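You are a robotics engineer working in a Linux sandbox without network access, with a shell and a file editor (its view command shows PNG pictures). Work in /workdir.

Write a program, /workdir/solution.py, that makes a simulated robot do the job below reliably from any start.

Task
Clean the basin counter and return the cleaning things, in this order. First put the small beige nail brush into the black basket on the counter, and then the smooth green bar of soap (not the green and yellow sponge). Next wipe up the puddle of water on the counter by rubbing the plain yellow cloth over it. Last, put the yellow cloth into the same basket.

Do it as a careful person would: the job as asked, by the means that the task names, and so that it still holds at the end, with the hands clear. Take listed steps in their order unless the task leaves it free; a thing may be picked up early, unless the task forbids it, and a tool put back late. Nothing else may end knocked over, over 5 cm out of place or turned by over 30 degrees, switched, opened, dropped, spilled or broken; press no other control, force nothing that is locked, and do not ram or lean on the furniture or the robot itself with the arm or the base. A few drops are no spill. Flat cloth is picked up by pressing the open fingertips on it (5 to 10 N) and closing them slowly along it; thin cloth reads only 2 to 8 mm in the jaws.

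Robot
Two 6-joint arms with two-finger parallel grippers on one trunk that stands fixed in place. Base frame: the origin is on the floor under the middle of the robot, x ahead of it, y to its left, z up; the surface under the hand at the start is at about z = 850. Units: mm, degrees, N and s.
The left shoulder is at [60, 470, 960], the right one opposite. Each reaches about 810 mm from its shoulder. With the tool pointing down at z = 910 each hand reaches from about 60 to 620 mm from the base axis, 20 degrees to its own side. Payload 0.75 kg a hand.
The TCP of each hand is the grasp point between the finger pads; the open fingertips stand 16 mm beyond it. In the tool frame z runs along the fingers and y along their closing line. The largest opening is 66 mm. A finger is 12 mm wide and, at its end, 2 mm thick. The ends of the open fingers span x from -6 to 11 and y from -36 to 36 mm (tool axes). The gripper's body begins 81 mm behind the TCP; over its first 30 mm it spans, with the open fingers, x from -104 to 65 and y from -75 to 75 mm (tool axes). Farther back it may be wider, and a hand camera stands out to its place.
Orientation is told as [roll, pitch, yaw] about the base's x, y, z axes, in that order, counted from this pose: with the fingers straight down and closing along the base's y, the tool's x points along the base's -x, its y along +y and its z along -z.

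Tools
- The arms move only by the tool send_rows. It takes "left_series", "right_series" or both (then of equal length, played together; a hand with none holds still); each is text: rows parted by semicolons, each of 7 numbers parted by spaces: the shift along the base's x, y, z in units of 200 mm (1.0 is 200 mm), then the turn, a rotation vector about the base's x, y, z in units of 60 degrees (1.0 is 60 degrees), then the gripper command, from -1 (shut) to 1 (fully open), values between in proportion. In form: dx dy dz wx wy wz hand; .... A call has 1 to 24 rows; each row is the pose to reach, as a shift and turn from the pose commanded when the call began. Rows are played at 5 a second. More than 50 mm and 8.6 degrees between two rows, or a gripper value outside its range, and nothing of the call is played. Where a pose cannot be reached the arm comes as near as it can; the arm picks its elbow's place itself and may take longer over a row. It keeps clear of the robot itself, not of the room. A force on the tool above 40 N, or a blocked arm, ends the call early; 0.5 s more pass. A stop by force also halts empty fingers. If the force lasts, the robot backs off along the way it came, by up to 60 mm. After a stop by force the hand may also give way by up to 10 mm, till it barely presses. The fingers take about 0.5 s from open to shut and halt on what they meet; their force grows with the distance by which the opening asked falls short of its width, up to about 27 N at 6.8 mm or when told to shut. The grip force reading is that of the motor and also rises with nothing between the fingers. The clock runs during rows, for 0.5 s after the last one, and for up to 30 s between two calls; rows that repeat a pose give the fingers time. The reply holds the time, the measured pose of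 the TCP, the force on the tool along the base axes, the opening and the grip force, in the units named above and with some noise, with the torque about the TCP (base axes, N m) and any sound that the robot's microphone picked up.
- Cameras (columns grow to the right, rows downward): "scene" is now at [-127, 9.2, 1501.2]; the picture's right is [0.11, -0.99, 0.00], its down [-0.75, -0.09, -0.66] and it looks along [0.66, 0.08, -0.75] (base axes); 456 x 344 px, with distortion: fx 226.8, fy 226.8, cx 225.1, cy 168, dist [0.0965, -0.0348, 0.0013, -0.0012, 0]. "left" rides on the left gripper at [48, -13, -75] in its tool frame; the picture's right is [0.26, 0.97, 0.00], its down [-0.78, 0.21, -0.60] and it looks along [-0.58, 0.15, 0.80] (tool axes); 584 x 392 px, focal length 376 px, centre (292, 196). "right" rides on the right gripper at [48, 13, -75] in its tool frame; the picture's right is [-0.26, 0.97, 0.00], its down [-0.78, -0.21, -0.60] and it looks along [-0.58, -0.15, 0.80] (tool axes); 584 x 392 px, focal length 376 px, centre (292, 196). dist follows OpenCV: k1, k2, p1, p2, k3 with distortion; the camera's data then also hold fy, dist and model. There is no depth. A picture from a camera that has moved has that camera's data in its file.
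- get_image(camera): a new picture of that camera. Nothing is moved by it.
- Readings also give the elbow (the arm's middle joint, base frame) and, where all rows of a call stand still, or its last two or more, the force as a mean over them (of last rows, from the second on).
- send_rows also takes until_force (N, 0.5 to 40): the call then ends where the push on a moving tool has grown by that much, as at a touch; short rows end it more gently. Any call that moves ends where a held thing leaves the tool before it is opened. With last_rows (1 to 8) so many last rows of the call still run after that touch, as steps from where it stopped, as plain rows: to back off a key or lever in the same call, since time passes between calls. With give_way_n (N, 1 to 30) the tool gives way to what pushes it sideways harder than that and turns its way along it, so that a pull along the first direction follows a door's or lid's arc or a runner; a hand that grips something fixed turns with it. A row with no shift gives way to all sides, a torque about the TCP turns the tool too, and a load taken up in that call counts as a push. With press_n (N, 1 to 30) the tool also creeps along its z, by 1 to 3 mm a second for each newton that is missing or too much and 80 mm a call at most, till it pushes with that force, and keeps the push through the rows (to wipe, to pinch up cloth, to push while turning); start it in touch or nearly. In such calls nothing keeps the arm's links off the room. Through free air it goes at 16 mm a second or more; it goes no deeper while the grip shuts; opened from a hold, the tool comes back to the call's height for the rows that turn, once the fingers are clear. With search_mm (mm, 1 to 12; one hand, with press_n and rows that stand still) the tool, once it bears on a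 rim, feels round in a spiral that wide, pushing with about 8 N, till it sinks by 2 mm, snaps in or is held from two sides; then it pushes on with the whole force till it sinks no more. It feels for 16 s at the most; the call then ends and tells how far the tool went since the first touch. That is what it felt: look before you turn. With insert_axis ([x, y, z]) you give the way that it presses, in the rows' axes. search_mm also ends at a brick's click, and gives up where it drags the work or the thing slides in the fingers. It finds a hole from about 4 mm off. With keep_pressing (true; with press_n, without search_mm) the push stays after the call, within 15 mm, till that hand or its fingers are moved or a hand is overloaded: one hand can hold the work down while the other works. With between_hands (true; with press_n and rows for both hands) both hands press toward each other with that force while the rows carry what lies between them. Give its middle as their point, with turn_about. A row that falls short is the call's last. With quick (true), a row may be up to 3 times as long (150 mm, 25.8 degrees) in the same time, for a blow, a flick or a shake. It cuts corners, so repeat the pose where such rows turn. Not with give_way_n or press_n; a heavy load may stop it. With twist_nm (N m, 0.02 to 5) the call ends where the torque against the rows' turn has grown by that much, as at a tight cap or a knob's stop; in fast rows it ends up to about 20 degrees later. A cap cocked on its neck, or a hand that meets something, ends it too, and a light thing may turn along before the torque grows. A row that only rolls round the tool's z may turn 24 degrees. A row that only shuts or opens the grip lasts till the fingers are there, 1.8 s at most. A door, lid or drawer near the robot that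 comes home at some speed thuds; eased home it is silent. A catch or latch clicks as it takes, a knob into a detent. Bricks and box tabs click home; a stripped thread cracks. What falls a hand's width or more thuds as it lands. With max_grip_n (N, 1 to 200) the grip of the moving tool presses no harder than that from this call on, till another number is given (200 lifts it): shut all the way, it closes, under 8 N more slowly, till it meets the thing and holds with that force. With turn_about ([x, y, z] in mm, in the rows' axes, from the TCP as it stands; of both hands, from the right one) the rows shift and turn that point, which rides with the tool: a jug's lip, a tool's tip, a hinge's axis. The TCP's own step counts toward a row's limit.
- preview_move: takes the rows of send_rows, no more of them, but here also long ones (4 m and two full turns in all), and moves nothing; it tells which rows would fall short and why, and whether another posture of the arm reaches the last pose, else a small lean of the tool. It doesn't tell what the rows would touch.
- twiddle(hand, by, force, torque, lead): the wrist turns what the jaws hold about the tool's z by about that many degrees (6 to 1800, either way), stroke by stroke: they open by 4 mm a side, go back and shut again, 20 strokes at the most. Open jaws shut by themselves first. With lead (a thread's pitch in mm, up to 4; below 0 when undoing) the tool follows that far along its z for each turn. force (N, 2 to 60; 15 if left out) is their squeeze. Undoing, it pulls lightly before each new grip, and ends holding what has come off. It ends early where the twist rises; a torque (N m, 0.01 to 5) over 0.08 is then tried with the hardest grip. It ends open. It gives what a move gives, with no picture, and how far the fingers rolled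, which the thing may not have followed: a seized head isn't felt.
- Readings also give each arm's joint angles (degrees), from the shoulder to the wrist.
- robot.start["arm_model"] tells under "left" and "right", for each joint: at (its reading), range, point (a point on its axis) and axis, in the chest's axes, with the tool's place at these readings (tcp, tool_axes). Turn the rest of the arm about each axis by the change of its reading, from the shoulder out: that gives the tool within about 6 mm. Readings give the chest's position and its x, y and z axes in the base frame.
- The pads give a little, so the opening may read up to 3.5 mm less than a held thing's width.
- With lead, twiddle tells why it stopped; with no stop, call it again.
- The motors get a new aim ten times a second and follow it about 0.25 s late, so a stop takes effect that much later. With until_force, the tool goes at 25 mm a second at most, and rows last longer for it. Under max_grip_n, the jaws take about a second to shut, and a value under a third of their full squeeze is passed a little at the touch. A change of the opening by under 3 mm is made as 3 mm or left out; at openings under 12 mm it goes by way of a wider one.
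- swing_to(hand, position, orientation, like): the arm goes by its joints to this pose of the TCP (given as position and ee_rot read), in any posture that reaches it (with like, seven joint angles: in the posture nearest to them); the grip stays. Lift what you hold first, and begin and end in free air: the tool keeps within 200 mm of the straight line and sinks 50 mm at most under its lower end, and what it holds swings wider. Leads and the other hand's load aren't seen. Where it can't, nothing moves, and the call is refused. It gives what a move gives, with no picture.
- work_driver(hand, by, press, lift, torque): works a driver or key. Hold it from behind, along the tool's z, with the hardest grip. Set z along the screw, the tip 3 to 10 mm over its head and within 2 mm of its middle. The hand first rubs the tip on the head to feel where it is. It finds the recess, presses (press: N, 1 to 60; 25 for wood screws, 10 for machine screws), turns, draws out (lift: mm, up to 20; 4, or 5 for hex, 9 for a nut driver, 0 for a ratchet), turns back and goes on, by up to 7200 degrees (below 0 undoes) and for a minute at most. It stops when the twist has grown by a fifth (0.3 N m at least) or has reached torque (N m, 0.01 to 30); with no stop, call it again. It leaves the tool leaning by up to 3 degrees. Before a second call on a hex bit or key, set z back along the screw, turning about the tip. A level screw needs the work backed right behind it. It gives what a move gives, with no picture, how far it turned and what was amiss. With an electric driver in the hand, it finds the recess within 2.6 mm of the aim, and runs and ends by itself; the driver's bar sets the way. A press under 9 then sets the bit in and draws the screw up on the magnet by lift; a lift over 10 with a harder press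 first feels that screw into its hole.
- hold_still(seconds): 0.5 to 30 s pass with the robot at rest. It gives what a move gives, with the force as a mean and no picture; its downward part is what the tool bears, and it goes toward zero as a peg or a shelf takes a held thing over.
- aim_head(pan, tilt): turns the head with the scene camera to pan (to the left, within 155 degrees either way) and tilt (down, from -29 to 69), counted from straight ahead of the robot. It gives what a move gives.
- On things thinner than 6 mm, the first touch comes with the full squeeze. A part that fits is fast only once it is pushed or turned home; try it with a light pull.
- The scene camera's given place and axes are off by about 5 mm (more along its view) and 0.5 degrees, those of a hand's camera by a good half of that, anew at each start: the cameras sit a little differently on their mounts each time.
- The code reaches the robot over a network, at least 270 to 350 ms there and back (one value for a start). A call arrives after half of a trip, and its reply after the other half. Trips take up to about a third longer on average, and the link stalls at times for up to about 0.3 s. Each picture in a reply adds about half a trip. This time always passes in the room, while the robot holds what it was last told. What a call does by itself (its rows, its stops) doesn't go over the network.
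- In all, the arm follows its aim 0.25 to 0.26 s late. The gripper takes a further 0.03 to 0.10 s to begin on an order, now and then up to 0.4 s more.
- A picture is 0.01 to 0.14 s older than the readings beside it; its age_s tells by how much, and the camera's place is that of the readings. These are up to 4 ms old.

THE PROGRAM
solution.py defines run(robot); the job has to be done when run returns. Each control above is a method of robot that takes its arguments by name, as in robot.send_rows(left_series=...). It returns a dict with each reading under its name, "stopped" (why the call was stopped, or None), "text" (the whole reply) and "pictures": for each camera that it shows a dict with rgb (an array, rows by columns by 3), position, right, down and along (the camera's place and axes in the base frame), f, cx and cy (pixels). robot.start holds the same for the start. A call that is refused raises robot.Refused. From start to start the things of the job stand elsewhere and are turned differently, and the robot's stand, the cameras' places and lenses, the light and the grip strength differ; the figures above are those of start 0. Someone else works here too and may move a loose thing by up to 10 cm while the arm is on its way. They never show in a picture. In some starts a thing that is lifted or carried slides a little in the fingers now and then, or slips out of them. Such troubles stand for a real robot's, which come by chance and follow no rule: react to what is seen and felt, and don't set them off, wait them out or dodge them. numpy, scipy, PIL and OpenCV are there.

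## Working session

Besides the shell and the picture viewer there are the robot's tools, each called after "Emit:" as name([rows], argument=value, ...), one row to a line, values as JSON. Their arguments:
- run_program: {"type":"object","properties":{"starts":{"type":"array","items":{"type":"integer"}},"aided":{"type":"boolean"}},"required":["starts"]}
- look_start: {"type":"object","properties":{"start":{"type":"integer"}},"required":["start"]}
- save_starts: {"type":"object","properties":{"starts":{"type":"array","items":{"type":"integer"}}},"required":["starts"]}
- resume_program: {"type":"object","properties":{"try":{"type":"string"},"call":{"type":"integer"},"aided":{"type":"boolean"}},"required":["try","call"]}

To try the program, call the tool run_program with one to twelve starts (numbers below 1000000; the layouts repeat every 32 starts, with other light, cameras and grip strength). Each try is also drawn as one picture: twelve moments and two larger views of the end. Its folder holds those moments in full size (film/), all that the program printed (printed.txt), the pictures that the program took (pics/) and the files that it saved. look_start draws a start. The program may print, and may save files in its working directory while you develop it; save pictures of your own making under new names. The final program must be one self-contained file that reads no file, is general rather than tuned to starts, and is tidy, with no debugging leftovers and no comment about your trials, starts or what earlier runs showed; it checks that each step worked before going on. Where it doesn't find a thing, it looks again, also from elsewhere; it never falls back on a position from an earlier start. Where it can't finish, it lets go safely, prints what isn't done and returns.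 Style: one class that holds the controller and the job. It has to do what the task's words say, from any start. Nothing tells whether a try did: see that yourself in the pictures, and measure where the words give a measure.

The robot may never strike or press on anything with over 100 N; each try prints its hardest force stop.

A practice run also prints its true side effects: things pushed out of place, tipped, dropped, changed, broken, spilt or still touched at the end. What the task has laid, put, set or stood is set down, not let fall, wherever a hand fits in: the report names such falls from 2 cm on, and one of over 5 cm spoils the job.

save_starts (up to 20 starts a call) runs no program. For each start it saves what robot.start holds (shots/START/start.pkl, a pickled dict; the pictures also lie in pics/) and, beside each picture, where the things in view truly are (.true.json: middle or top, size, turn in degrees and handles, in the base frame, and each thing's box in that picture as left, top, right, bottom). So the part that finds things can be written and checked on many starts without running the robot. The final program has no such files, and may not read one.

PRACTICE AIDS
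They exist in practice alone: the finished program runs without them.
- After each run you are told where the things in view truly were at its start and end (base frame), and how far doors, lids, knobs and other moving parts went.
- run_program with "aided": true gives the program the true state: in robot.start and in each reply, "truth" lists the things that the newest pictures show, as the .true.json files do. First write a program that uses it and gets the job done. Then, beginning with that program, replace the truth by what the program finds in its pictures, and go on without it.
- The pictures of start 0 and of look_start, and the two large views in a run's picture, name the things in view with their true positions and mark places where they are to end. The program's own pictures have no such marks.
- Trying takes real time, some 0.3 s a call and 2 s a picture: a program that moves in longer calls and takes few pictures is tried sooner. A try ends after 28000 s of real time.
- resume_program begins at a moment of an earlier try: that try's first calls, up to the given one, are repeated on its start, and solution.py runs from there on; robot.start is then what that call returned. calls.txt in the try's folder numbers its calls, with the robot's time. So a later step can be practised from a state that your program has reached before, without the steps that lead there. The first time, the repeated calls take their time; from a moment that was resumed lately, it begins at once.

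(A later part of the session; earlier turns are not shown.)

```bash
cd /workdir && ls && wc -l src/*.py && cat src/10_head.py src/20_const.py src/30_init.py src/40_kin.py src/50_move.py
```

```text
dev
old
pics
runs
shots
solution.py
src
start0
   20 src/10_head.py
   61 src/20_const.py
   21 src/30_init.py
   79 src/40_kin.py
  106 src/50_move.py
  103 src/60_view.py
   78 src/70_calib.py
  223 src/80_find.py
  176 src/85_plan.py
  240 src/88_act.py
   71 src/89_wipe.py
   55 src/90_job.py
 1233 total
"""Clean the basin counter: brush and soap into the basket, wipe up the puddle, cloth into the basket.

The left arm does the work. Its readings are some degrees off, so it first calibrates itself on the
grain of the counter. The head camera finds things roughly, the left hand's camera measures them from
close by, and the right hand's camera checks the wiping. Units: mm, degrees, N.
"""
from contextlib import suppress
from itertools import chain, combinations, product
from types import SimpleNamespace

import cv2
import numpy as np
from scipy.optimize import least_squares
from scipy.spatial import KDTree
from scipy.spatial.transform import Rotation


class CounterCleaner:
    """The controller of both arms, the vision and the job."""

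    # The counter, and the part of it that is mapped from above at 1 mm a pixel: (x, y) of the map's
    # first pixel, and its (columns, rows). Rows run against x and columns against y.
    TOP = 850.0
    MAP_CORNER = (800.0, 650.0)
    MAP_SIZE = (800, 650)
    WORKSPACE = np.array([(150.0, -100.0), (770.0, 900.0)])

    # The things: their shapes as sections (half length, half width, corner radius, height), the rolls
    # about their length in which they may lie, how large they look in mm², and how wide they are in the jaws.
    SHAPES = {"brush": [(46.3, 17.1, 11.5, 34), (47.8, 18.6, 13, 31.7), (47.8, 18.6, 13, 17.8), (42, 14, 9, 0)],
              "soap": [(36, 20, 14, 0), (42.3, 26.3, 20.6, 6), (43.6, 27.6, 22, 15), (42.3, 26.3, 20.6, 24),
                       (36, 20, 14, 30)],
              "basket": [(135, 101, 45, 0), (164, 127, 63, 133), (162, 125, 61, 141)]}
    ROLLS = {"brush": (0, 90, 180, 270), "soap": (0, 90)}
    AREAS = {"brush": 3300.0, "soap": 3600.0, "cloth": 15000.0}
    WIDTHS = {"brush": (10.0, 45.0), "soap": (22.0, 63.0), "cloth": (1.0, 22.0)}
    # How far the hand may be rolled (which lifts one fingertip), or be off their middle, and still hold them.
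    MOST_ROLL = {"brush": 40, "soap": 16}
    MOST_SHIFT = {"brush": 28, "soap": 14}
    CLOTH_HANG = 110.0
    BASKET_FLOOR = 4.0
    BASKET_WALL = [(132 + 0.2 * z, 98.5 + 0.18 * z, 43 + 0.14 * z, z) for z in range(12, 121, 12)]
    BASKET_RIM = [(151, 116, 52, 130), (165, 131, 64, 130), (151, 116, 52, 144), (165, 131, 64, 144)]

    # The arm and its hand.
    JOINTS = [0, 1, 3, 4, 5, 6]
    DOWN = np.diag([-1.0, 1.0, -1.0])
    WRIST_TO_TCP = 200.0
    WRIST_REACH = 597.0
    OPENING = 66.0
    # Boxes (low corner, high corner) in the tool frame: an open fingertip, both open fingers in
    # four steps, and the body (the rail, the camera, and the block across from it).
    PAD = [((-7, 30, -10), (12, 38, 16))]
    FINGERS = [((-7, -38, 4), (12, 38, 16)), ((-10, -45, -12), (13, 45, 4)), ((-17, -57, -38), (19, 57, -12)),
               ((-25, -72, -66), (25, 72, -38))]
    BODY = [((-33, -76, -450), (33, 76, -66)), ((33, -28, -450), (68, 10, -64)), ((-106, -29, -450), (-33, 29, -81))]
    CAMERA_AT = {"left": np.array([48.0, -13.0, -75.0]), "right": np.array([48.0, 13.0, -75.0])}
    SIGHT = {"left": np.array([-0.48, 0.13, 0.87]), "right": np.array([-0.48, -0.13, 0.87])}
    # The open fingers in the left hand's picture, each outline beginning at the fingertip's corner,
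    # and these two corners in the tool frame.
    FINGER_OUTLINES = (np.array([(170, 86), (168, 121), (22, 400), (-40, 440), (-40, 101)]),
                       np.array([(415, 146), (400, 176), (448, 400), (624, 440), (624, 254)]))
    FINGER_CORNERS = np.array([(7.5, -33.3, 16.0), (7.5, 33.3, 16.0)])

    # What is expected of the calibration's unknowns: six joint offsets, six joint sags (per N m),
    # the hand camera's shift and turn on its mount, and the height of the arm's base.
    DOUBT = np.array([1.0, 0.7, 0.7, 4, 3, 3] + [0.01, 0.1, 0.15, 0.2, 0.2, 0.01] + [0.7] * 3 + [0.3] * 3 + [1.5])


    # The height of the TCP for moving about, and places from which the arm leaves the head camera a clear view.
    CARRY = 1050.0
    LOOKOUTS = [(300.0, 130.0, 1120.0), (330.0, 450.0, 1190.0), (300.0, 750.0, 1150.0)]
    # The survey's pictures: the point looked at, the distance, and the hand's heading, pitch and roll.
    SURVEY = [(440, 380, 400, 0, 0, 0), (430, 340, 350, 0, 0, 0), (420, 250, 340, -15, -8, 0),
              (400, 140, 340, -35, -8, 0), (400, 100, 330, -10, 0, -12), (480, 200, 330, -30, 10, 0),
              (600, 280, 340, -20, 8, 0), (580, 380, 340, 25, 0, -10), (400, 420, 340, 35, -12, 0),
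              (340, 400, 350, -25, -12, 10)]
    SEARCH = [(400, 350), (580, 350), (560, 170), (380, 150), (400, 0), (300, 480), (450, 560), (400, 740)]
    WIPE_FORCE = 5.0
    TRIES = 7

    def __init__(self, robot):
        self.robot = robot
        self.state = robot.start
        self.jaws = {"left": 1.0, "right": 1.0}
        chest = np.array(robot.start["chest position"])
        self.arms = {}
        for hand, model in robot.start["arm_model"].items():
            axes = np.array(model["axis"])[self.JOINTS]
            self.arms[hand] = SimpleNamespace(
                zero=np.array(model["at"])[self.JOINTS], limits=np.array(model["range"])[self.JOINTS],
                points=np.array(model["point"])[self.JOINTS] + chest,
                axes=axes / np.linalg.norm(axes, axis=1, keepdims=True), tcp=model["tcp"] + chest,
                tool=Rotation.from_matrix(np.transpose(model["tool_axes"])).as_matrix())
        self.shoulder = self.arms["left"].points[1]
        self.errors = np.zeros(len(self.DOUBT))
        self.finger_shifts = np.zeros((2, 2))
        self.counter_hue = {}
        self.basket = self.basket_picture = self.occupied = self.picked_at = None
        self.wet = self.watch = None
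        self.blocked = []

    # ------------------------------------------------------------------ geometry and kinematics

    @staticmethod
    def turn(vector):
        """The matrix of a rotation vector."""
        return Rotation.from_rotvec(vector, degrees=True).as_matrix()

    @classmethod
    def attitude(cls, heading, pitch=0.0, roll=0.0):
        """Tool axes with the fingers down, facing `heading`, leaning forward by `pitch` and left by `roll`."""
        angles = np.stack(np.broadcast_arrays(roll, np.negative(pitch), heading), axis=-1)
        return Rotation.from_euler("xyz", angles, degrees=True).as_matrix() @ cls.DOWN

    def bearing(self, point):
        """The direction from the left shoulder to a point."""
        return np.degrees(np.arctan2(point[1] - self.shoulder[1], point[0] - self.shoulder[0]))

    def forward(self, joints, hand="left"):
        """TCP, tool axes, joint points and joint axes, for one posture or an array of them."""
        arm = self.arms[hand]
        change = np.asarray(joints) - arm.zero
        axes, shift = np.eye(3), np.zeros(3)
        points, pivots = [], []
        for i, (point, axis) in enumerate(zip(arm.points, arm.axes)):
            step = self.turn(change[..., i, None] * axis)
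            shift = shift + (axes @ (point - step @ point)[..., None])[..., 0]
            axes = axes @ step
            points.append(axes @ point + shift)
            pivots.append(axes @ axis)
        return axes @ arm.tcp + shift, axes @ arm.tool, np.stack(points, -2), np.stack(pivots, -2)

    def joint_errors(self, joints, errors):
        """How far the left arm's joints truly stand from their readings: an offset, and sag under its weight."""
        tcp, _, points, pivots = self.forward(joints)
        shoulder, elbow, wrist = (points[..., i, None, :] for i in (1, 2, 4))
        links = (((shoulder + elbow) / 2, 8.0, 1), ((elbow + wrist) / 2, 7.5, 2),
                 (0.55 * wrist + 0.45 * tcp[..., None, :], 9.0, 4))
        torques = sum((np.cross(middle - points, [0, 0, -weight]) * pivots).sum(-1) * (np.arange(6) <= last)
                      for middle, weight, last in links) / 1000
        return errors[:6] + errors[6:12] * torques

    def correction(self, joints, errors):
        """The rigid motion (matrix, shift) that takes the left hand from where it is read to where it is."""
        read_tcp, read_axes = self.forward(joints)[:2]
        tcp, axes = self.forward(joints + self.joint_errors(joints, errors))[:2]
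        matrix = axes @ np.swapaxes(read_axes, -1, -2)
        return matrix, tcp - (matrix @ read_tcp[..., None])[..., 0] + [0, 0, errors[18]]

    def joints(self, hand="left"):
        return np.array(self.state[hand + "_joint angles"])[self.JOINTS]

    def pose(self):
        """The left hand's true TCP and tool axes."""
        matrix, shift = self.correction(self.joints(), self.errors)
        axes = Rotation.from_euler("xyz", self.state["left_ee_rot"], degrees=True).as_matrix() @ self.DOWN
        return matrix @ self.state["left_position"] + shift, matrix @ axes

    def posture(self, tcp, axes, hand="left"):
        """The joint readings at which the hand truly has this pose, or None where it is out of reach."""
        arm = self.arms[hand]
        joints = arm.zero.copy()
        joints[5] += np.degrees(np.arctan2(-axes[0, 1], axes[1, 1])) * (1 if hand == "left" else -1)
        aim = tcp - [0, 0, self.errors[18]] if hand == "left" else tcp
        for _ in range(40):
            at, frame, points, pivots = self.forward(joints, hand)
            miss = np.r_[aim - at, 200 * Rotation.from_matrix(axes @ frame.T).as_rotvec()]
            if np.linalg.norm(miss) < 0.05:
                break
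            slopes = np.r_[np.cross(pivots, at - points).T, 200 * pivots.T]
            step = np.degrees(np.linalg.solve(slopes.T @ slopes + 25 * np.eye(6), slopes.T @ miss))
            joints += step * min(1, 20 / np.abs(step).max())
        else:
            return None
        if hand == "left":
            joints -= self.joint_errors(joints, self.errors)
        joints[5] = (joints[5] + 180) % 360 - 180
        inside = np.all((joints > arm.limits[:, 0] + 4) & (joints < arm.limits[:, 1] - 4))
        return joints if inside and joints[2] > 20 else None

    # ------------------------------------------------------------------ motion

    def play(self, rows, hand="left", **options):
        """Send rows of (shift, turn[, jaws]) and tell why the call was stopped, or None."""
        text = ";".join(" ".join(f"{value:.5f}" for value in
                                 (*np.divide(row[:3], 200), *np.divide(row[3:6], 60), *(row[6:] or [self.jaws[hand]])))
                        for row in map(list, rows))
        self.state = self.robot.send_rows(**{hand + "_series": text}, **options)
        return self.state["stopped"]

    def move(self, tcp, axes, hand="left", step=35.0, within=None, **options):
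        """Go straight to a true pose, at `step` mm a row, and tell why that was stopped, or None.

        The soft joints fall short of their aim; with `within`, the rest is made up till it is that small.
        """
        goal = self.posture(np.asarray(tcp, float), axes, hand)
        if goal is None:
            raise RuntimeError(f"the {hand} hand cannot reach {np.round(tcp)}")
        aim = self.forward(goal, hand)[0]
        for _ in range(1 if within is None else 4):
            joints, start = self.joints(hand), np.array(self.state[hand + "_position"])
            frames = self.forward(np.linspace(joints, goal, 9), hand)[1]
            angle = 8 * np.degrees(Rotation.from_matrix(frames[1:] @ frames[:-1].transpose(0, 2, 1)).magnitude().max())
            count = int(max(np.linalg.norm(aim - start) / step, angle / 6)) + 1
            shares = np.r_[0, 0.3, np.arange(1, count), count - 0.3, count, count] / count
            places = start + shares[:, None] * (aim - start)
            frames = self.forward(joints + shares[:, None] * (goal - joints), hand)[1]
            for first in range(0, len(shares) - 1, 24):
                part = slice(first + 1, first + 25)
                turns = Rotation.from_matrix(frames[part] @ frames[first].T).as_rotvec(degrees=True)
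                stopped = self.play(np.c_[places[part] - places[first], turns], hand, **options)
                if stopped:
                    return stopped
            if within is None or np.linalg.norm(aim - self.state[hand + "_position"]) < within:
                break
        return None

    def go(self, tcp, axes, **options):
        """Move through free air, where any stop is a mishap."""
        stopped = self.move(tcp, axes, **options)
        if stopped:
            raise RuntimeError(f"a move was stopped ({stopped})")

    def ease(self, tcp, axes):
        """Go on along the fingers to a pose in short steps, or till a touch; tell how far short of it the hand stays.

        Each step also makes up the error sideways. Friction in the joints can make the hand lag or
        make it read a force; only both together are a touch.
        """
        left, lag = (tcp - self.pose()[0]) @ axes[:, 2], 0.0
        while left > 1.5 + lag / 3:
            step = left if left < 15 else 11.0
            self.go(tcp - (left - step) * axes[:, 2], axes, step=6)
            left, before = (tcp - self.pose()[0]) @ axes[:, 2], left
            lag = max(lag + step - (before - left), 0.0)
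            push = -axes[:, 2] @ self.state["left_wrist_force"]
            self.note("ease", ((self.pose()[0] - tcp) @ axes).round(1), "lag", round(lag, 1), "push", round(push, 1))
            if lag > 28 or lag > 6 and push > 13:
                break
        return left

    def come_in(self, tcp, axes, hover):
        """Cross over at the height `hover`, and go down to a pose along the fingers; tell how far short it stays."""
        self.go(*self.within_reach(self.backed_off(tcp, axes, hover), axes))
        self.go(*self.within_reach(tcp - 25 * axes[:, 2], axes), step=20)
        return self.ease(tcp, axes)

    def back_out(self, height):
        """Draw the hand back along its fingers to this height, or as near to it as the arm reaches."""
        tcp, axes = self.pose()
        if tcp[2] < height - 25:
            self.go(*self.within_reach(self.backed_off(tcp, axes, height), axes), step=20, within=12.0)

    def rise(self, height):
        """Lift the hand straight up to this height, if it is well below."""
        tcp, axes = self.pose()
        if tcp[2] < height - 25:
            self.go(*self.within_reach(np.r_[tcp[:2], height], axes), step=25, within=12.0)

    def within_reach(self, tcp, axes):
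        """This pose, leant outward and drawn toward the shoulder as far as the arm needs it."""
        outward = self.turn([0, 0, self.bearing(tcp)])[:, 0]
        for share in np.linspace(0, 1, 11):
            pose = tcp - 60 * share * outward, self.turn(np.cross(outward, [0, 0, 30 * share])) @ axes
            if self.posture(*pose) is not None:
                return pose
        raise RuntimeError(f"the left hand cannot reach {np.round(tcp)}")

    def set_jaws(self, opening, rows=3):
        """Bring the left hand's jaws to this opening; 0 shuts them with full force."""
        if abs(opening - self.width()) < 2 and opening > 0:
            return
        before = 2 * self.width() / self.OPENING - 1
        self.jaws["left"] = float(np.clip(2 * opening / self.OPENING - 1, -1, 1))
        values = np.r_[np.linspace(before, self.jaws["left"], rows + 1)[1:], [self.jaws["left"]] * 2]
        self.play([[0] * 6 + [value] for value in np.clip(values, -1, 1)])

    def press_and_shut(self, force, rows):
        """Press the open fingertips on what lies under them, and shut the jaws within so many rows."""
        values = np.r_[np.full(6, self.jaws["left"]), np.linspace(self.jaws["left"], -1, rows), -np.ones(4)]
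        self.jaws["left"] = -1.0
        self.play([[0] * 6 + [value] for value in values], press_n=force)

    def width(self):
        return self.state["left_gripper_width"]
```

```bash
cd /workdir && cat src/60_view.py src/70_calib.py
```

```text
    # ------------------------------------------------------------------ pictures

    def look(self, camera):
        """Take a picture, with its camera's true place and its colours relative to the counter's."""
        picture = self.robot.get_image(camera=camera)["pictures"][camera]
        rgb = picture["rgb"].astype(np.float32)
        lens = np.array([[picture["f"], 0, picture["cx"] - 0.5],
                         [0, picture.get("fy", picture["f"]), picture["cy"] - 0.5], [0, 0, 1]])
        if "dist" in picture:
            rgb = cv2.undistort(rgb, lens, np.asarray(picture["dist"], float))
        axes = Rotation.from_matrix(np.c_[picture["right"], picture["down"], picture["along"]]).as_matrix()
        view = SimpleNamespace(camera=camera, rgb=rgb, lens=lens, joints=self.joints(),
                               origin=np.array(picture["position"], float), axes=axes)
        view.as_read = view.origin, view.axes
        if camera == "left":
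            view.origin, view.axes = self.camera_pose(view.joints, *view.as_read, self.errors)
        view.free = self.unhidden(view)
        logs = np.log(cv2.GaussianBlur(rgb, (0, 0), 0.5 if camera == "scene" else 0.9) + 3)
        hue = logs[..., [0, 2]] - logs[..., [1]]
        if camera not in self.counter_hue:
            mapped = self.from_above(view, np.dstack([hue, logs[..., 1] * view.free]))
            self.counter_hue[camera] = self.commonest(mapped[mapped[..., 2] > 3.8][:, :2])
        view.red, view.blue = np.moveaxis(hue - self.counter_hue[camera], -1, 0)
        grey = view.free & (np.abs(view.red) < 0.06) & (np.abs(view.blue - 0.02) < 0.12) & (logs[..., 1] > 3.8)
        view.light = logs[..., 1] - (np.median(logs[..., 1][grey]) if grey.mean() > 0.02 else 4.7)
        view.counter = grey & (view.light > -0.6) & (view.light < 0.5)
        return view

    @staticmethod
    def commonest(samples):
        """The middle of the densest cluster of colour samples."""
        middle = np.median(samples, axis=0)
        for radius in (0.2, 0.1, 0.05):
            middle = np.median(samples[np.linalg.norm(samples - middle, axis=1) < radius], axis=0)
        return middle

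    def camera_pose(self, joints, origin, axes, errors):
        """The left camera's true place and axes, from those that came with a picture (or several)."""
        matrix, shift = self.correction(joints, errors)
        origin = origin + self.forward(joints)[1] @ errors[12:15]
        return (matrix @ origin[..., None])[..., 0] + shift, matrix @ axes @ self.turn(errors[15:18])

    def unhidden(self, view):
        """The pixels in which the robot does not see itself."""
        free = (view.rgb.sum(axis=2) > 0).astype(np.uint8) if view.camera == "scene" else \
            np.ones(view.rgb.shape[:2], np.uint8)
        if view.camera == "scene":
            free = cv2.morphologyEx(free, cv2.MORPH_CLOSE, np.ones((5, 5)))
            tcp, axes, points, _ = self.forward(view.joints)
            shoulder, elbow, wrist = points[[1, 2, 4]]
            parts = [(shoulder - [0, 0, 70], shoulder, 70), (shoulder, elbow, 32), (elbow, wrist, 42),
                     (wrist, tcp - 70 * axes[:, 2], 48), (tcp - 70 * axes[:, 2], tcp, 45),
                     (tcp + axes @ [0, -65, -95], tcp + axes @ [0, 65, -95], 36),
                     (tcp + axes @ [-85, 0, -115], tcp + axes @ [55, 0, -85], 36)]
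            for start, end, radius in parts:
                for point in np.linspace(start, end, 12):
                    depth = (point - view.origin) @ view.axes[:, 2]
                    if depth > 200:
                        centre = tuple(self.pixels(view, point).round().astype(int).tolist())
                        cv2.circle(free, centre, int(radius * view.lens[0, 0] / depth) + 1, 0, -1)
        else:
            for outline, shift in zip(self.FINGER_OUTLINES, self.finger_shifts):
                if view.camera == "left":
                    corners = outline + shift * np.array([[1], [1], [2], [2], [1.5]])
                else:
                    corners = outline * [-1, 1] + [free.shape[1], 0]
                corners = corners.round().astype(np.int32)
                cv2.fillPoly(free, [corners], 0)
                cv2.polylines(free, [corners], True, 0, 12 if view.camera == "left" and self.finger_shifts.any() else 60)
        return free > 0

    @staticmethod
    def pixels(view, points):
        """Where points show in a picture."""
        seen = (points - view.origin) @ view.axes @ view.lens.T
        return seen[..., :2] / np.maximum(seen[..., 2:], 1.0)

    @staticmethod
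    def on_plane(view, pixels, height):
        """The points at this height that pixels show."""
        pixels = np.asarray(pixels, float)
        flat = np.concatenate([(pixels - view.lens[:2, 2]) / np.diag(view.lens)[:2], np.ones_like(pixels[..., :1])], -1)
        rays = (view.axes @ flat[..., None])[..., 0]
        return view.origin + rays * (height - view.origin[..., 2:]) / np.minimum(rays[..., 2:], -0.01)

    def map_points(self, cells):
        """The points of the counter for (column, row) cells of its map."""
        cells = np.asarray(cells, float)
        return np.concatenate([self.MAP_CORNER - cells[..., ::-1], np.full_like(cells[..., :1], self.TOP)], -1)

    def from_above(self, view, image):
        """An image of this view laid on the map of the counter; 0 where the view shows nothing."""
        to_base = np.array([[0, -1, self.MAP_CORNER[0]], [-1, 0, self.MAP_CORNER[1]], [0, 0, self.TOP]])
        to_picture = view.lens @ view.axes.T @ (to_base - np.outer(view.origin, [0, 0, 1]))
        return cv2.warpPerspective(image.astype(np.float32), to_picture, self.MAP_SIZE,
                                   flags=cv2.INTER_LINEAR | cv2.WARP_INVERSE_MAP)

    @staticmethod
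    def smooth(image, mask, sigma):
        """A blur that takes in only the masked pixels."""
        mask = mask.astype(np.float32)
        return cv2.GaussianBlur(image * mask, (0, 0), sigma) / (cv2.GaussianBlur(mask, (0, 0), sigma) + 1e-6)

    # ------------------------------------------------------------------ self-calibration

    def locate_fingers(self, views):
        """Find the fingertips in the left hand's pictures, and from them how its camera sits on the mount."""
        brightest = np.max([view.light for view in views], axis=0)
        dark = np.clip((0.85 - np.exp(brightest)) / 0.4, 0, 1).astype(np.float32)
        for i, outline in enumerate(self.FINGER_OUTLINES):
            column, row = outline[0]
            template = cv2.fillPoly(np.zeros((81, 81), np.uint8), [(outline - outline[0] + 40).astype(np.int32)], 1)
            window = dark[row - 80:row + 81, column - 80:column + 81]
            scores = cv2.matchTemplate(window, template.astype(np.float32), cv2.TM_CCOEFF_NORMED)
            self.finger_shifts[i] = np.subtract(cv2.minMaxLoc(scores)[3], 40)
        found = np.array([outline[0] for outline in self.FINGER_OUTLINES]) + self.finger_shifts
        axes = self.forward(views[0].joints)[1].T @ views[0].as_read[1]

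        def misfit(shift):
            camera = SimpleNamespace(origin=self.CAMERA_AT["left"] + shift, axes=axes, lens=views[0].lens)
            return np.r_[(self.pixels(camera, self.FINGER_CORNERS) - found).ravel(), shift / 3]
        return least_squares(misfit, np.zeros(3)).x

    def grain(self, view):
        """The counter's fine pattern on the map, and where the view shows it."""
        mask = self.from_above(view, cv2.erode(view.counter.astype(np.uint8), np.ones((7, 7)))) > 0.99
        image = self.from_above(view, np.log(view.rgb.sum(axis=2) + 20))
        return np.clip(self.smooth(image, mask, 1.4) - self.smooth(image, mask, 6), -0.03, 0.03) * mask, mask

    def match_grain(self, views, search):
        """Spots of the counter that two views both show, as rows of (view, view, pixel, pixel)."""
        half = 20
        maps = [self.grain(view) for view in views]
        cover = [cv2.blur(mask.astype(np.float32), (2 * half + 1,) * 2) for _, mask in maps]
        rim = half + search
        cells = np.array(list(product(range(rim, self.MAP_SIZE[0] - rim, 28), range(rim, self.MAP_SIZE[1] - rim, 28))))
        ties = []
        for a, b in combinations(range(len(views)), 2):
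            shared = (cover[a][cells[:, 1], cells[:, 0]] > 0.97) & (cover[b][cells[:, 1], cells[:, 0]] > 0.9)
            found = []
            for u, v in cells[shared]:
                scores = cv2.matchTemplate(maps[b][0][v - rim:v + rim + 1, u - rim:u + rim + 1],
                                           maps[a][0][v - half:v + half + 1, u - half:u + half + 1], cv2.TM_CCOEFF_NORMED)
                _, best, _, (du, dv) = cv2.minMaxLoc(scores)
                if best > 0.48 and 0 < min(du, dv) and max(du, dv) < 2 * search:
                    before, after = scores[[dv, dv - 1], [du - 1, du]], scores[[dv, dv + 1], [du + 1, du]]
                    peak = (du, dv) + 0.5 * (after - before) / (2 * best - before - after + 1e-6) - search
                    found.append(np.r_[a, b, self.pixels(views[a], self.map_points((u, v))),
                                       self.pixels(views[b], self.map_points((u, v) + peak))])
            if len(found) >= 3:
                ties += found
        return np.reshape(ties, (-1, 6))

    def calibrate(self, views):
        """Fit the arm's errors so that its pictures agree on the counter's grain; tell whether they now do."""
        expected = np.zeros(len(self.DOUBT))
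        expected[12:15] = self.locate_fingers(views)
        joints = np.array([view.joints for view in views])
        origins, frames = (np.array(part) for part in zip(*(view.as_read for view in views)))
        for search in (30, 16, 8):
            ties = self.match_grain(views, search)
            if len(ties) < 15:
                return False
            a, b = ties[:, :2].astype(int).T

            def gaps(errors):
                origin, axes = self.camera_pose(joints, origins, frames, errors)
                first, second = (self.on_plane(SimpleNamespace(origin=origin[i], axes=axes[i], lens=views[0].lens),
                                               pixels, self.TOP) for i, pixels in ((a, ties[:, 2:4]), (b, ties[:, 4:])))
                return (first - second)[:, :2].ravel()

            def misfit(errors):
                gap = gaps(errors) / 0.4
                gap = np.sign(gap) * np.sqrt(np.log1p(gap ** 2)) if search < 30 else gap / (1 + gap ** 2) ** 0.25
                return np.r_[gap * min(1, np.sqrt(150 / len(ties))), (errors - expected) / self.DOUBT]
            self.errors = least_squares(misfit, self.errors, x_scale=self.DOUBT, max_nfev=30).x
            for view in views:
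                view.origin, view.axes = self.camera_pose(view.joints, *view.as_read, self.errors)
        self.note("calibration", len(ties), np.median(np.abs(gaps(self.errors))).round(2), self.errors.round(2).tolist(), expected[12:15].round(1), self.finger_shifts.tolist())
        return len(ties) > 80 and np.median(np.abs(gaps(self.errors))) < 0.7
```

```bash
cd /workdir && cat src/80_find.py
```

```text
    # ------------------------------------------------------------------ things in pictures

    @staticmethod
    def rings(sections, count=48):
        """Points round a body that is given by rounded rectangles: (half length, half width, radius, height)."""
        angles = np.linspace(0, 2 * np.pi, count, endpoint=False)
        points = []
        for length, width, radius, height in sections:
            around = 1.45 * np.c_[length * np.cos(angles), width * np.sin(angles)]
            core = np.clip(around, (radius - length, radius - width), (length - radius, width - radius))
            outward = (around - core) / np.linalg.norm(around - core, axis=1, keepdims=True)
            points.append(np.c_[core + radius * outward, np.full(count, height)])
        return np.concatenate(points)

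    def placed(self, points, place):
        """The points of a body that stands at `place`: x, y and z of its foot, and its yaw."""
        return points @ self.turn([0, 0, place[3]]).T + place[:3]

    def rolled(self, kind, roll):
        """The points of the brush or the soap at rest in this roll: all, and those of its colour (no bristles)."""
        upright = self.rings(self.SHAPES[kind], 32)
        body = upright @ self.turn([roll, 0, 0]).T
        body -= [0, (body[:, 1].min() + body[:, 1].max()) / 2, body[:, 2].min()]
        return body, body[upright[:, 2] > 0] if kind == "brush" else body

    def in_basket(self, points, margin=0.0):
        """Whether points lie, seen from above, inside the basket's rim by this margin."""
        if self.basket is None:
            return False
        inside = (np.asarray(points)[..., :3] - self.basket[:3]) @ self.turn([0, 0, self.basket[3]])
        return np.all(np.abs(inside[..., :2]) < np.array(self.SHAPES["basket"][-1][:2]) - margin, axis=-1)

    @staticmethod
    def morph(mask, operation, size):
        disc = cv2.getStructuringElement(cv2.MORPH_ELLIPSE, (size, size))
        return cv2.morphologyEx(mask.astype(np.uint8), operation, disc) > 0

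    def coloured(self, view, kind):
        """The pixels that have the colour of this kind of thing."""
        red, blue, light = view.red, view.blue, view.light
        far = view.camera == "scene"
        if kind == "basket":
            mask = self.morph(view.free & (light < -0.95), cv2.MORPH_CLOSE, 3 if far else 9)
            return self.morph(mask, cv2.MORPH_OPEN, 3 if far else 21)
        if kind == "brush":
            mask = (red > 0.14) & (red < 0.45) & (blue < -0.45 * red) & (blue > -1.3 * red) & (light > -0.9)
            if not far:
                # Against the black basket its wood burns out, and upturned bristles hide parts of it.
                mask |= (view.rgb[..., 0] > 246) & (red > 0) & (blue < -0.03) & (blue > -0.3)
                mask = self.morph(self.morph(mask, cv2.MORPH_OPEN, 5), cv2.MORPH_CLOSE, 11)
        elif kind == "cloth":
            mask = (red > 0.06) & (red < 0.4) & (blue < -0.25) & (blue < -1.45 * red) & (light > -0.9)
        else:
            mask = (red < -0.1) & (blue < 0.05) & (light > -1.6)
        return self.morph(mask & view.free, cv2.MORPH_OPEN, 3 if far else 5)

    def patches(self, view, kind):
        """The patches of a thing's colour that are about its size, as (middle, mask, share of that size)."""
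        def parts(mask):
            count, labels, boxes, middles = cv2.connectedComponentsWithStats(mask.astype(np.uint8))
            for label in range(1, count):
                middle = self.on_plane(view, middles[label], self.TOP + 22)
                ray = middle - view.origin
                size = boxes[label, 4] * (ray @ view.axes[:, 2]) ** 3 / np.linalg.norm(ray) / view.lens[0, 0] ** 2
                if size > 0.2 * self.AREAS[kind]:
                    yield middle, labels == label, size / self.AREAS[kind]
        far = view.camera == "scene"
        for middle, mask, share in parts(self.coloured(view, kind)):
            if kind == "soap" and share > 1.4:
                # The soap may touch the sponge, whose green is bluer.
                tint = self.smooth(view.blue - view.red, mask, 1.0 if far else 4.0)
                warm, cool = (self.morph(mask & side, cv2.MORPH_OPEN, 3 if far else 15)
                              for side in (tint < tint[mask].mean(), tint >= tint[mask].mean()))
                if warm.any() and cool.any() and np.median(tint[cool]) - np.median(tint[warm]) > 0.055:
                    yield from parts(self.morph(mask & ~self.morph(cool, cv2.MORPH_DILATE, 1 if far else 5),
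                                                cv2.MORPH_OPEN, 3 if far else 15))
                    continue
            yield middle, mask, share

    def sightings(self, view, kind):
        """The patches on the counter or in the basket that may be this thing, as (middle, mask), likeliest first."""
        far = view.camera == "scene"
        found = []
        for middle, mask, share in self.patches(view, kind):
            if share > 2.2 or not np.all((middle[:2] > self.WORKSPACE[0]) & (middle[:2] < self.WORKSPACE[1])):
                continue
            around = self.morph(mask, cv2.MORPH_DILATE, 11 if far else 51) & ~mask & view.free & (view.light > -0.95)
            ground = view.counter | self.coloured(view, "cloth") | self.coloured(view, "soap")
            supported = ground[around].sum() > 0.3 * around.sum() or self.in_basket(middle)
            light = np.percentile(view.light[mask], 90)
            sponge = kind == "soap" and np.median((view.blue - view.red)[mask]) > (0.085 if far else 0.105)
            if supported and light > -0.45 and not sponge:
                found.append((abs(np.log(share)) - light, middle, mask))
        return [sighting[1:] for sighting in sorted(found, key=lambda sighting: sighting[0])]

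    def outline(self, view, region):
        """The pixels on a region's edge, save where it meets the picture's border or the robot."""
        contours = cv2.findContours(region.astype(np.uint8), cv2.RETR_EXTERNAL, cv2.CHAIN_APPROX_NONE)[0]
        edge = np.concatenate([np.zeros((0, 1, 2), int), *contours])[:, 0]
        unclear = cv2.dilate((~view.free).astype(np.uint8), np.ones((9, 9)),
                             borderType=cv2.BORDER_CONSTANT, borderValue=1)
        return edge[unclear[edge[:, 1], edge[:, 0]] == 0].astype(float)

    @staticmethod
    def same_place(first, second, tolerance):
        """Whether two places of a thing agree within so many mm, and as many degrees."""
        return (second is not None and np.linalg.norm(first[:2] - second[:2]) < tolerance
                and abs((first[3] - second[3] + 90) % 180 - 90) < tolerance)

    def silhouette(self, view, body, place):
        """The corners of a convex body's picture."""
        corners = self.pixels(view, self.placed(body, place))
        return corners[cv2.convexHull(corners.astype(np.float32), returnPoints=False)[:, 0]]

    def edge_gaps(self, view, edge, body, place):
        """How far each edge pixel lies outside a convex body's picture, in mm at the body."""
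        hull = self.silhouette(view, body, place)
        sides = np.roll(hull, -1, axis=0) - hull
        normals = sides[:, ::-1] * [1, -1] / (np.linalg.norm(sides, axis=1, keepdims=True) + 1e-9)
        gaps = (edge @ normals.T - (hull * normals).sum(axis=1)).max(axis=1) + 0.5
        return gaps * ((place[:3] - view.origin) @ view.axes[:, 2]) / view.lens[0, 0]

    def fit_outlines(self, outlines, body, start, tolerance, raised=False):
        """The place near `start` where a body best explains (view, edge) outlines, and the share that it explains.

        Unless the body may be `raised`, its foot stays at the height given.
        """
        free = np.eye(4)[[0, 1, 2, 3] if raised else [0, 1, 3]]

        def gaps(step):
            return np.concatenate([self.edge_gaps(view, edge[::len(edge) // 150 + 1], body, start + step @ free)
                                   for view, edge in outlines])
        change = np.zeros(len(free))
        for scale in (4 * tolerance, tolerance):
            change = least_squares(gaps, change, loss="cauchy", f_scale=scale, max_nfev=25).x
        return start + change @ free, np.mean(np.abs(gaps(change)) < 2 * tolerance)

    def outlines(self, view, kind):
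        """The middles and the edges of the patches that may be the brush or the soap, likeliest first."""
        found = [(middle, self.outline(view, self.morph(mask, cv2.MORPH_CLOSE, 35)))
                 for middle, mask in self.sightings(view, kind)]
        return [(middle, edge) for middle, edge in found if len(edge) > 80]

    def measure(self, kind, view, *further_views):
        """The place and the roll of the brush or the soap in pictures of the left hand, or None."""
        further = [(other, edge) for other in further_views for _, edge in self.outlines(other, kind)[:1]]
        for middle, edge in self.outlines(view, kind):
            foot = self.TOP + self.BASKET_FLOOR * self.in_basket(middle)
            best, merit = None, 0.3
            for raised, roll, yaw in product((False, True), self.ROLLS[kind], (0, 45, 90, 135)):
                place, explained = self.fit_outlines([(view, edge), *further], self.rolled(kind, roll)[1],
                                                     np.r_[middle[:2], foot, yaw], 1.0, raised)
                likely = explained - 0.15 * raised - 0.08 * (roll != 0)
                if likely > merit and np.linalg.norm(place[:2] - middle[:2]) < 45 and -2 < place[2] - foot < 45:
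                    best, merit = SimpleNamespace(kind=kind, place=place, roll=roll), likely
                if merit > 0.9:
                    break
            self.note("measure", kind, best and (best.place.round(1).tolist(), best.roll), round(merit, 2), len(edge), len(further))
            if best:
                return best
        return None

    def measure_again(self, thing, view, share):
        """Where a thing measured before explains this share of its outline in a new picture, or None."""
        for _, edge in self.outlines(view, thing.kind):
            place, explained = self.fit_outlines([(view, edge)], self.rolled(thing.kind, thing.roll)[1], thing.place, 1.0)
            self.note("measure again", place.round(1), round(explained, 2), len(edge))
            if explained > share:
                return place
        return None

    def guess_basket(self, view):
        """For each of four yaws, the place where the basket's shape covers the most black of a view; the best first."""
        votes = (2.0 * self.coloured(view, "basket") - 1) * view.free
        body = self.rings(self.SHAPES["basket"], 24)

        def blackness(place):
            hull = self.silhouette(view, body, place).round().astype(np.int32)
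            covered = cv2.fillConvexPoly(np.zeros(votes.shape, np.uint8), hull, 1)
            return cv2.mean(votes, covered)[0] * cv2.countNonZero(covered)
        (near, right), (far, left) = self.WORKSPACE
        spots = list(product(np.arange(near + 80, far - 80, 25), np.arange(right + 80, left - 40, 25)))
        guesses = [max((np.array([x, y, self.TOP, yaw]) for x, y in spots), key=blackness) for yaw in (0, 45, 90, 135)]
        return sorted(guesses, key=blackness, reverse=True)

    def measure_basket(self, view):
        """The basket's place from its outline in a picture of the left hand, or None."""
        body = self.rings(self.SHAPES["basket"])
        edge = self.outline(view, self.coloured(view, "basket"))
        fits = [(0.0, 0.0, None)]
        for place in self.guess_basket(view):
            for reach in (60, 35, 20):
                near = edge[np.abs(self.edge_gaps(view, edge, body, place)) < reach]
                if len(near) < 200:
                    break
                place, explained = self.fit_outlines([(view, near)], body, place, reach / 8)
            else:
                fits.append((explained * len(near), explained, place))
        self.note("basket", [(int(a), round(b, 2), c.round(1).tolist()) for a, b, c in fits[1:]])
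        _, explained, place = max(fits, key=lambda fit: fit[0])
        return place if explained > 0.6 else None

    def water(self, view):
        """The map's cells that a view shows wet (bluer and darker than around), and those that it shows at all."""
        shown = self.from_above(view, self.morph(view.counter, cv2.MORPH_ERODE, 3 if view.camera == "scene" else 7)) > 0.99
        tint = self.from_above(view, view.blue - view.red - 0.18 * view.light)
        tint = self.smooth(tint, shown, 4.0 if view.camera == "scene" else 2.0)
        wet = np.zeros_like(shown)
        for level in (0.015, 0.025, 0.035):
            wet = shown & (tint - self.smooth(tint, shown & ~wet, 45) > level)
        return self.morph(wet, cv2.MORPH_OPEN, 5), shown

    def puddle(self, view):
        """The counter's points under the largest puddle in a view, or None."""
        wet, shown = self.water(view)
        count, labels = cv2.connectedComponents(self.morph(wet, cv2.MORPH_CLOSE, 9).astype(np.uint8))
        for label in np.argsort(-np.bincount(labels.ravel(), minlength=count)[1:]) + 1:
            patch = labels == label
            around = self.morph(patch, cv2.MORPH_DILATE, 31) & ~patch
            if patch.sum() > 1500 and shown[around].mean() > 0.55:
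                return self.map_points(np.argwhere(patch)[:, ::-1])
        return None
```

```bash
cd /workdir && cat src/85_plan.py
```

```text
    # ------------------------------------------------------------------ planning

    def basket_points(self):
        """Points all over the basket's wall, rim and handles."""
        handles = [(side * x, y, 142) for side in (-1, 1) for x in (178, 192) for y in range(-60, 61, 10)]
        return self.placed(np.r_[self.rings(self.BASKET_WALL + self.BASKET_RIM, 96), handles], self.basket)

    def gaps(self, tcps, frames, points, boxes, openings=None):
        """For each pose of the hand, how near any of the points comes to boxes that ride with the tool.

        With `openings`, the boxes ride with the fingers, and are drawn in as far as the jaws are shut.
        """
        nearest = np.full(len(tcps), 200.0)
        if len(points):
            seen = np.moveaxis((points - tcps[:, None]) @ frames, -1, 0).astype(np.float32, order="C")
            if openings is not None:
                seen[1] = np.abs(seen[1]) + (self.OPENING - openings[:, None]) / 2
            for low, high in np.float32(boxes)[..., None, None]:
                outside = seen - np.clip(seen, low, high)
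                nearest = np.minimum(nearest, np.sqrt((outside ** 2).sum(axis=0).min(axis=1)))
        return nearest

    @staticmethod
    def fingertip_height(frames, openings):
        """How high above the TCP the lower of the two fingertips ends."""
        x, y, z = frames[:, 2].T
        return np.minimum(-6 * x, 11 * x) - (openings / 2 + 3) * np.abs(y) + 16 * z

    @staticmethod
    def backed_off(tcp, axes, height):
        """The point at this height from which the hand comes in along its fingers."""
        return tcp + axes[..., 2] * (height - tcp[..., 2:]) / axes[..., 2, 2:]

    def choose(self, tcps, frames, openings, costs, hover, clutter=np.zeros((0, 3))):
        """The index of the best pose that clears the basket and is reached from the height `hover`, or None.

        Besides its own cost, a pose is disliked for a stretched arm, for being like one that was
        blocked before, for little room at the basket, and for coming down on other things.
        """
        openings = np.broadcast_to(openings, len(tcps))
        starts = self.backed_off(tcps, frames, hover)
        wrists = np.array([starts, tcps]) - self.WRIST_TO_TCP * frames[:, :, 2]
        reach = np.linalg.norm(wrists - self.shoulder, axis=2).max(axis=0)
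        costs = costs + 0.02 * np.maximum(reach - self.WRIST_REACH + 25, 0) ** 2
        for tcp, axes in self.blocked:
            costs += 25 * ((np.linalg.norm(tcps - tcp, axis=1) < 40) & ((frames * axes).sum(axis=(1, 2)) > 2.85))
        order = np.argsort(costs)
        order = order[reach[order] < self.WRIST_REACH]
        wall, clutter = self.basket_points(), clutter[np.linalg.norm(clutter - tcps.mean(axis=0), axis=1) < 150]
        best, least = None, 1e6
        for first in range(0, len(order), 200):
            batch = order[first:first + 200]
            if costs[batch[0]] >= least:
                break
            poses = tcps[batch], frames[batch]
            room = np.minimum(self.gaps(*poses, wall, self.FINGERS, openings[batch]), self.gaps(*poses, wall, self.BODY))
            totals = (costs[batch] + np.where(room > 4, 0.15 * np.maximum(22 - room, 0) ** 2, np.inf)
                      + 3 * np.maximum(6 - self.gaps(*poses, clutter, self.PAD, openings[batch]), 0)
                      + 5 * np.maximum(8 - self.gaps(*poses, clutter[::3] + [0, 0, 18], self.BODY), 0))
            for total, i in sorted(zip(totals, batch))[:15]:
                if total < least and all(self.posture(tcp, frames[i]) is not None for tcp in (tcps[i], starts[i])):
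                    best, least = i, total
                    self._room = room[batch == i]  # DEV
        self.note("chosen", best is not None and (tcps[best].round(1).tolist(), Rotation.from_matrix(frames[best] @ self.DOWN).as_euler("xyz", degrees=True).round().tolist(), "room", self._room.round().tolist(), "open", round(openings[best]), "reach", round(reach[best]), "cost", round(least)))
        return best

    def straight_from(self, place):
        """The height from which the hand has to come down straight: near the basket, from above its rim."""
        return self.CARRY if self.in_basket(place, -90) else place[2] + 85

    def twist_cost(self, headings, point):
        """A mild dislike of headings that wind the wrist far round."""
        return 8 * (np.abs((headings - self.bearing(point) + 180) % 360 - 180) / 100) ** 4

    def plan_grasp(self, thing, clutter):
        """A grasp across the brush or the soap, as upright and central as room and reach allow, or None."""
        place, (body, solid) = thing.place, self.rolled(thing.kind, thing.roll)
        body = body - [0, 0, solid[:, 2].mean()]
        most_roll, most_shift = self.MOST_ROLL[thing.kind], self.MOST_SHIFT[thing.kind]
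        half_turn, skew, pitch, roll, shift = np.transpose(list(product(
            (0, 180), range(-14, 15, 7), range(-40, 41, 5), range(-most_roll, most_roll + 1, 4),
            range(-most_shift, most_shift + 1, 7))))
        closing = self.attitude(half_turn + skew, pitch, roll)[:, :, 1]
        across = closing[:, 1:] @ body[:, 1:].T
        openings = np.minimum(np.ptp(across, axis=1) + 18 * np.abs(closing[:, 0]) + 16, self.OPENING)
        middles = np.outer(shift, [1, 0, 0]) + closing * (across.min(axis=1) + across.max(axis=1))[:, None] / 2
        middles = self.placed(middles + [0, 0, solid[:, 2].mean()], place)
        headings = place[3] + half_turn + skew
        frames = self.attitude(headings, pitch, roll)
        depth = np.minimum((middles[:, 2] + self.fingertip_height(frames, openings) - place[2]) / -frames[:, 2, 2], 5.0)
        tcps = middles + depth[:, None] * frames[:, :, 2]
        costs = (1.8 / most_roll * roll ** 2 + 0.01 * pitch ** 2 + 0.07 * skew ** 2 + 0.03 * shift ** 2
                 + self.twist_cost(headings, place))
        i = self.choose(tcps, frames, openings, costs, self.straight_from(place), clutter)
        if i is None:
            return None
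        held = (body - [shift[i], 0, 0]) @ self.attitude(half_turn[i], pitch[i]) - [0, 0, depth[i]]
        return SimpleNamespace(tcp=tcps[i], axes=frames[i], opening=openings[i], pitch=pitch[i], held=held,
                               on_ground=depth[i] < 5)

    def plan_slide(self, thing, clutter):
        """A pose of the shut fingertips on top of a thing, and a shift away from the basket or toward the arm."""
        place, body = thing.place, self.placed(self.rolled(thing.kind, thing.roll)[1], thing.place)
        if self.in_basket(place, -90):
            wall = self.placed(self.rings(self.BASKET_WALL[:1], 200), self.basket)
            away = (place[:3] - wall[np.linalg.norm(wall - place[:3], axis=1).argmin()]) * [1, 1, 0]
        else:
            away = (self.shoulder - place[:3]) * [1, 1, 0]
        away /= np.linalg.norm(away)
        top = body[body[:, 2] > body[:, 2].max() - 1]
        headings, pitch, roll, along = np.transpose(list(product(
            range(-180, 180, 15), range(-45, 46, 5), range(-42, 43, 6), (-20, 0, 20))))
        frames = self.attitude(headings, pitch, roll)
        tcps = top.mean(axis=0) + np.outer(along, self.turn([0, 0, place[3]])[:, 0]) - 16 * frames[:, :, 2]
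        costs = 0.01 * (pitch ** 2 + roll ** 2) + 0.02 * along ** 2 + self.twist_cost(headings, place)
        i = self.choose(tcps, frames, 0.0, costs, self.straight_from(place), clutter)
        if i is None:
            raise RuntimeError(f"the hand cannot get at the {thing.kind}")
        return tcps[i], frames[i], 35 * away

    def plan_pinch(self, view):
        """A pose of the open fingertips on the cloth, near its middle."""
        mask = self.sightings(view, "cloth")[0][1]
        spots = np.argwhere(mask[::4, ::4]) * 4
        points = self.on_plane(view, spots[:, ::-1], self.TOP + 10)
        inside = cv2.distanceTransform(self.morph(mask, cv2.MORPH_CLOSE, 15).astype(np.uint8), cv2.DIST_L2, 3)
        merits = np.minimum(inside[tuple(spots.T)], 36) - 0.4 * np.linalg.norm(points - points.mean(axis=0), axis=1)
        best = [np.argmax(merits), *np.argsort(-merits)[np.linspace(10, len(merits) / 2, 7).astype(int)]]
        spot, headings, pitch, roll = np.transpose(list(product(best, range(-180, 180, 15), (-20, -10, 0, 10, 20), (-8, 0, 8))))
        frames = self.attitude(headings, pitch, roll)
        tcps = points[spot] + np.outer(10 + self.BASKET_FLOOR * self.in_basket(points[spot]), [0, 0, 1])
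        nearest = KDTree(points[:, :2])
        off = sum(nearest.query((tcps + side * frames[:, :, 1])[:, :2])[0] for side in (-45, -33, 33, 45))
        costs = 0.05 * pitch ** 2 + 0.2 * roll ** 2 + off - merits[spot] + 3 * self.twist_cost(headings, points.mean(axis=0))
        i = self.choose(tcps, frames, self.OPENING, costs, self.straight_from(tcps[0]), self.clutter(view, "cloth"))
        if i is None:
            raise RuntimeError("the hand cannot get at the cloth")
        return tcps[i], frames[i]

    def plan_placing(self, kind, grasp):
        """A pose that sets what the hand holds on the basket's floor, as level as may be and away from what lies there."""
        x, y, quarter, pitch, roll = np.transpose(list(product(
            range(-90, 91, 10), range(-48, 49, 12), (0, 90, 180, 270), range(-30, 31, 10), (-10, 0, 10))))
        headings = self.basket[3] + quarter
        frames = self.attitude(headings, pitch, roll)
        lowest = np.minimum((frames[:, 2] @ grasp.held.T).min(axis=1), self.fingertip_height(frames, grasp.opening))
        tcps = self.placed(np.c_[x, y, self.BASKET_FLOOR - lowest], self.basket)
        costs = 0.03 * roll ** 2 + 0.02 * (pitch - grasp.pitch) ** 2 + self.twist_cost(headings, self.basket)
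        if kind == "cloth":
            costs += 0.01 * (x ** 2 + y ** 2)
        else:
            jaws = (-10, -grasp.opening / 2 - 10, -12), (13, grasp.opening / 2 + 10, 16)
            load = [(grasp.held.min(axis=0), grasp.held.max(axis=0)), jaws]
            free = self.gaps(tcps, frames, self.occupied, load)
            wall = self.gaps(tcps, frames, self.placed(self.rings(self.BASKET_WALL[:1]), self.basket), load)
            costs += (-0.15 * np.minimum(free, 100) + 0.1 * np.maximum(15 - free, 0) ** 2 + 4 * (quarter % 180 == 0)
                      + 0.2 * np.maximum(15 - wall, 0) ** 2)
        i = self.choose(tcps, frames, grasp.opening, costs, self.hover_height(kind))
        if i is None:
            raise RuntimeError("the hand cannot get into the basket")
        return tcps[i], frames[i]

    def hover_height(self, kind):
        """The height of the TCP at which this thing clears the basket's rim."""
        return self.CARRY + self.CLOTH_HANG * (kind == "cloth")

    def vantage(self, target, heading, distance, pitch=0.0, roll=0.0, hand="left"):
        """A pose in reach, and high enough for the basket, from which a hand's camera looks at a point."""
        for lean, nearer in product((0, 5, 10, -5, 15, 20, -10, 25, 30, -15), (1.0, 0.9)):
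            axes = self.attitude(heading, pitch + lean, roll)
            tcp = target - axes @ (self.CAMERA_AT[hand] + nearer * distance * self.SIGHT[hand])
            tcp[2] = max(tcp[2], self.CARRY)
            if self.posture(tcp, axes, hand) is not None:
                return tcp, axes
        raise RuntimeError(f"the {hand} hand cannot look at {np.round(target)}")
```

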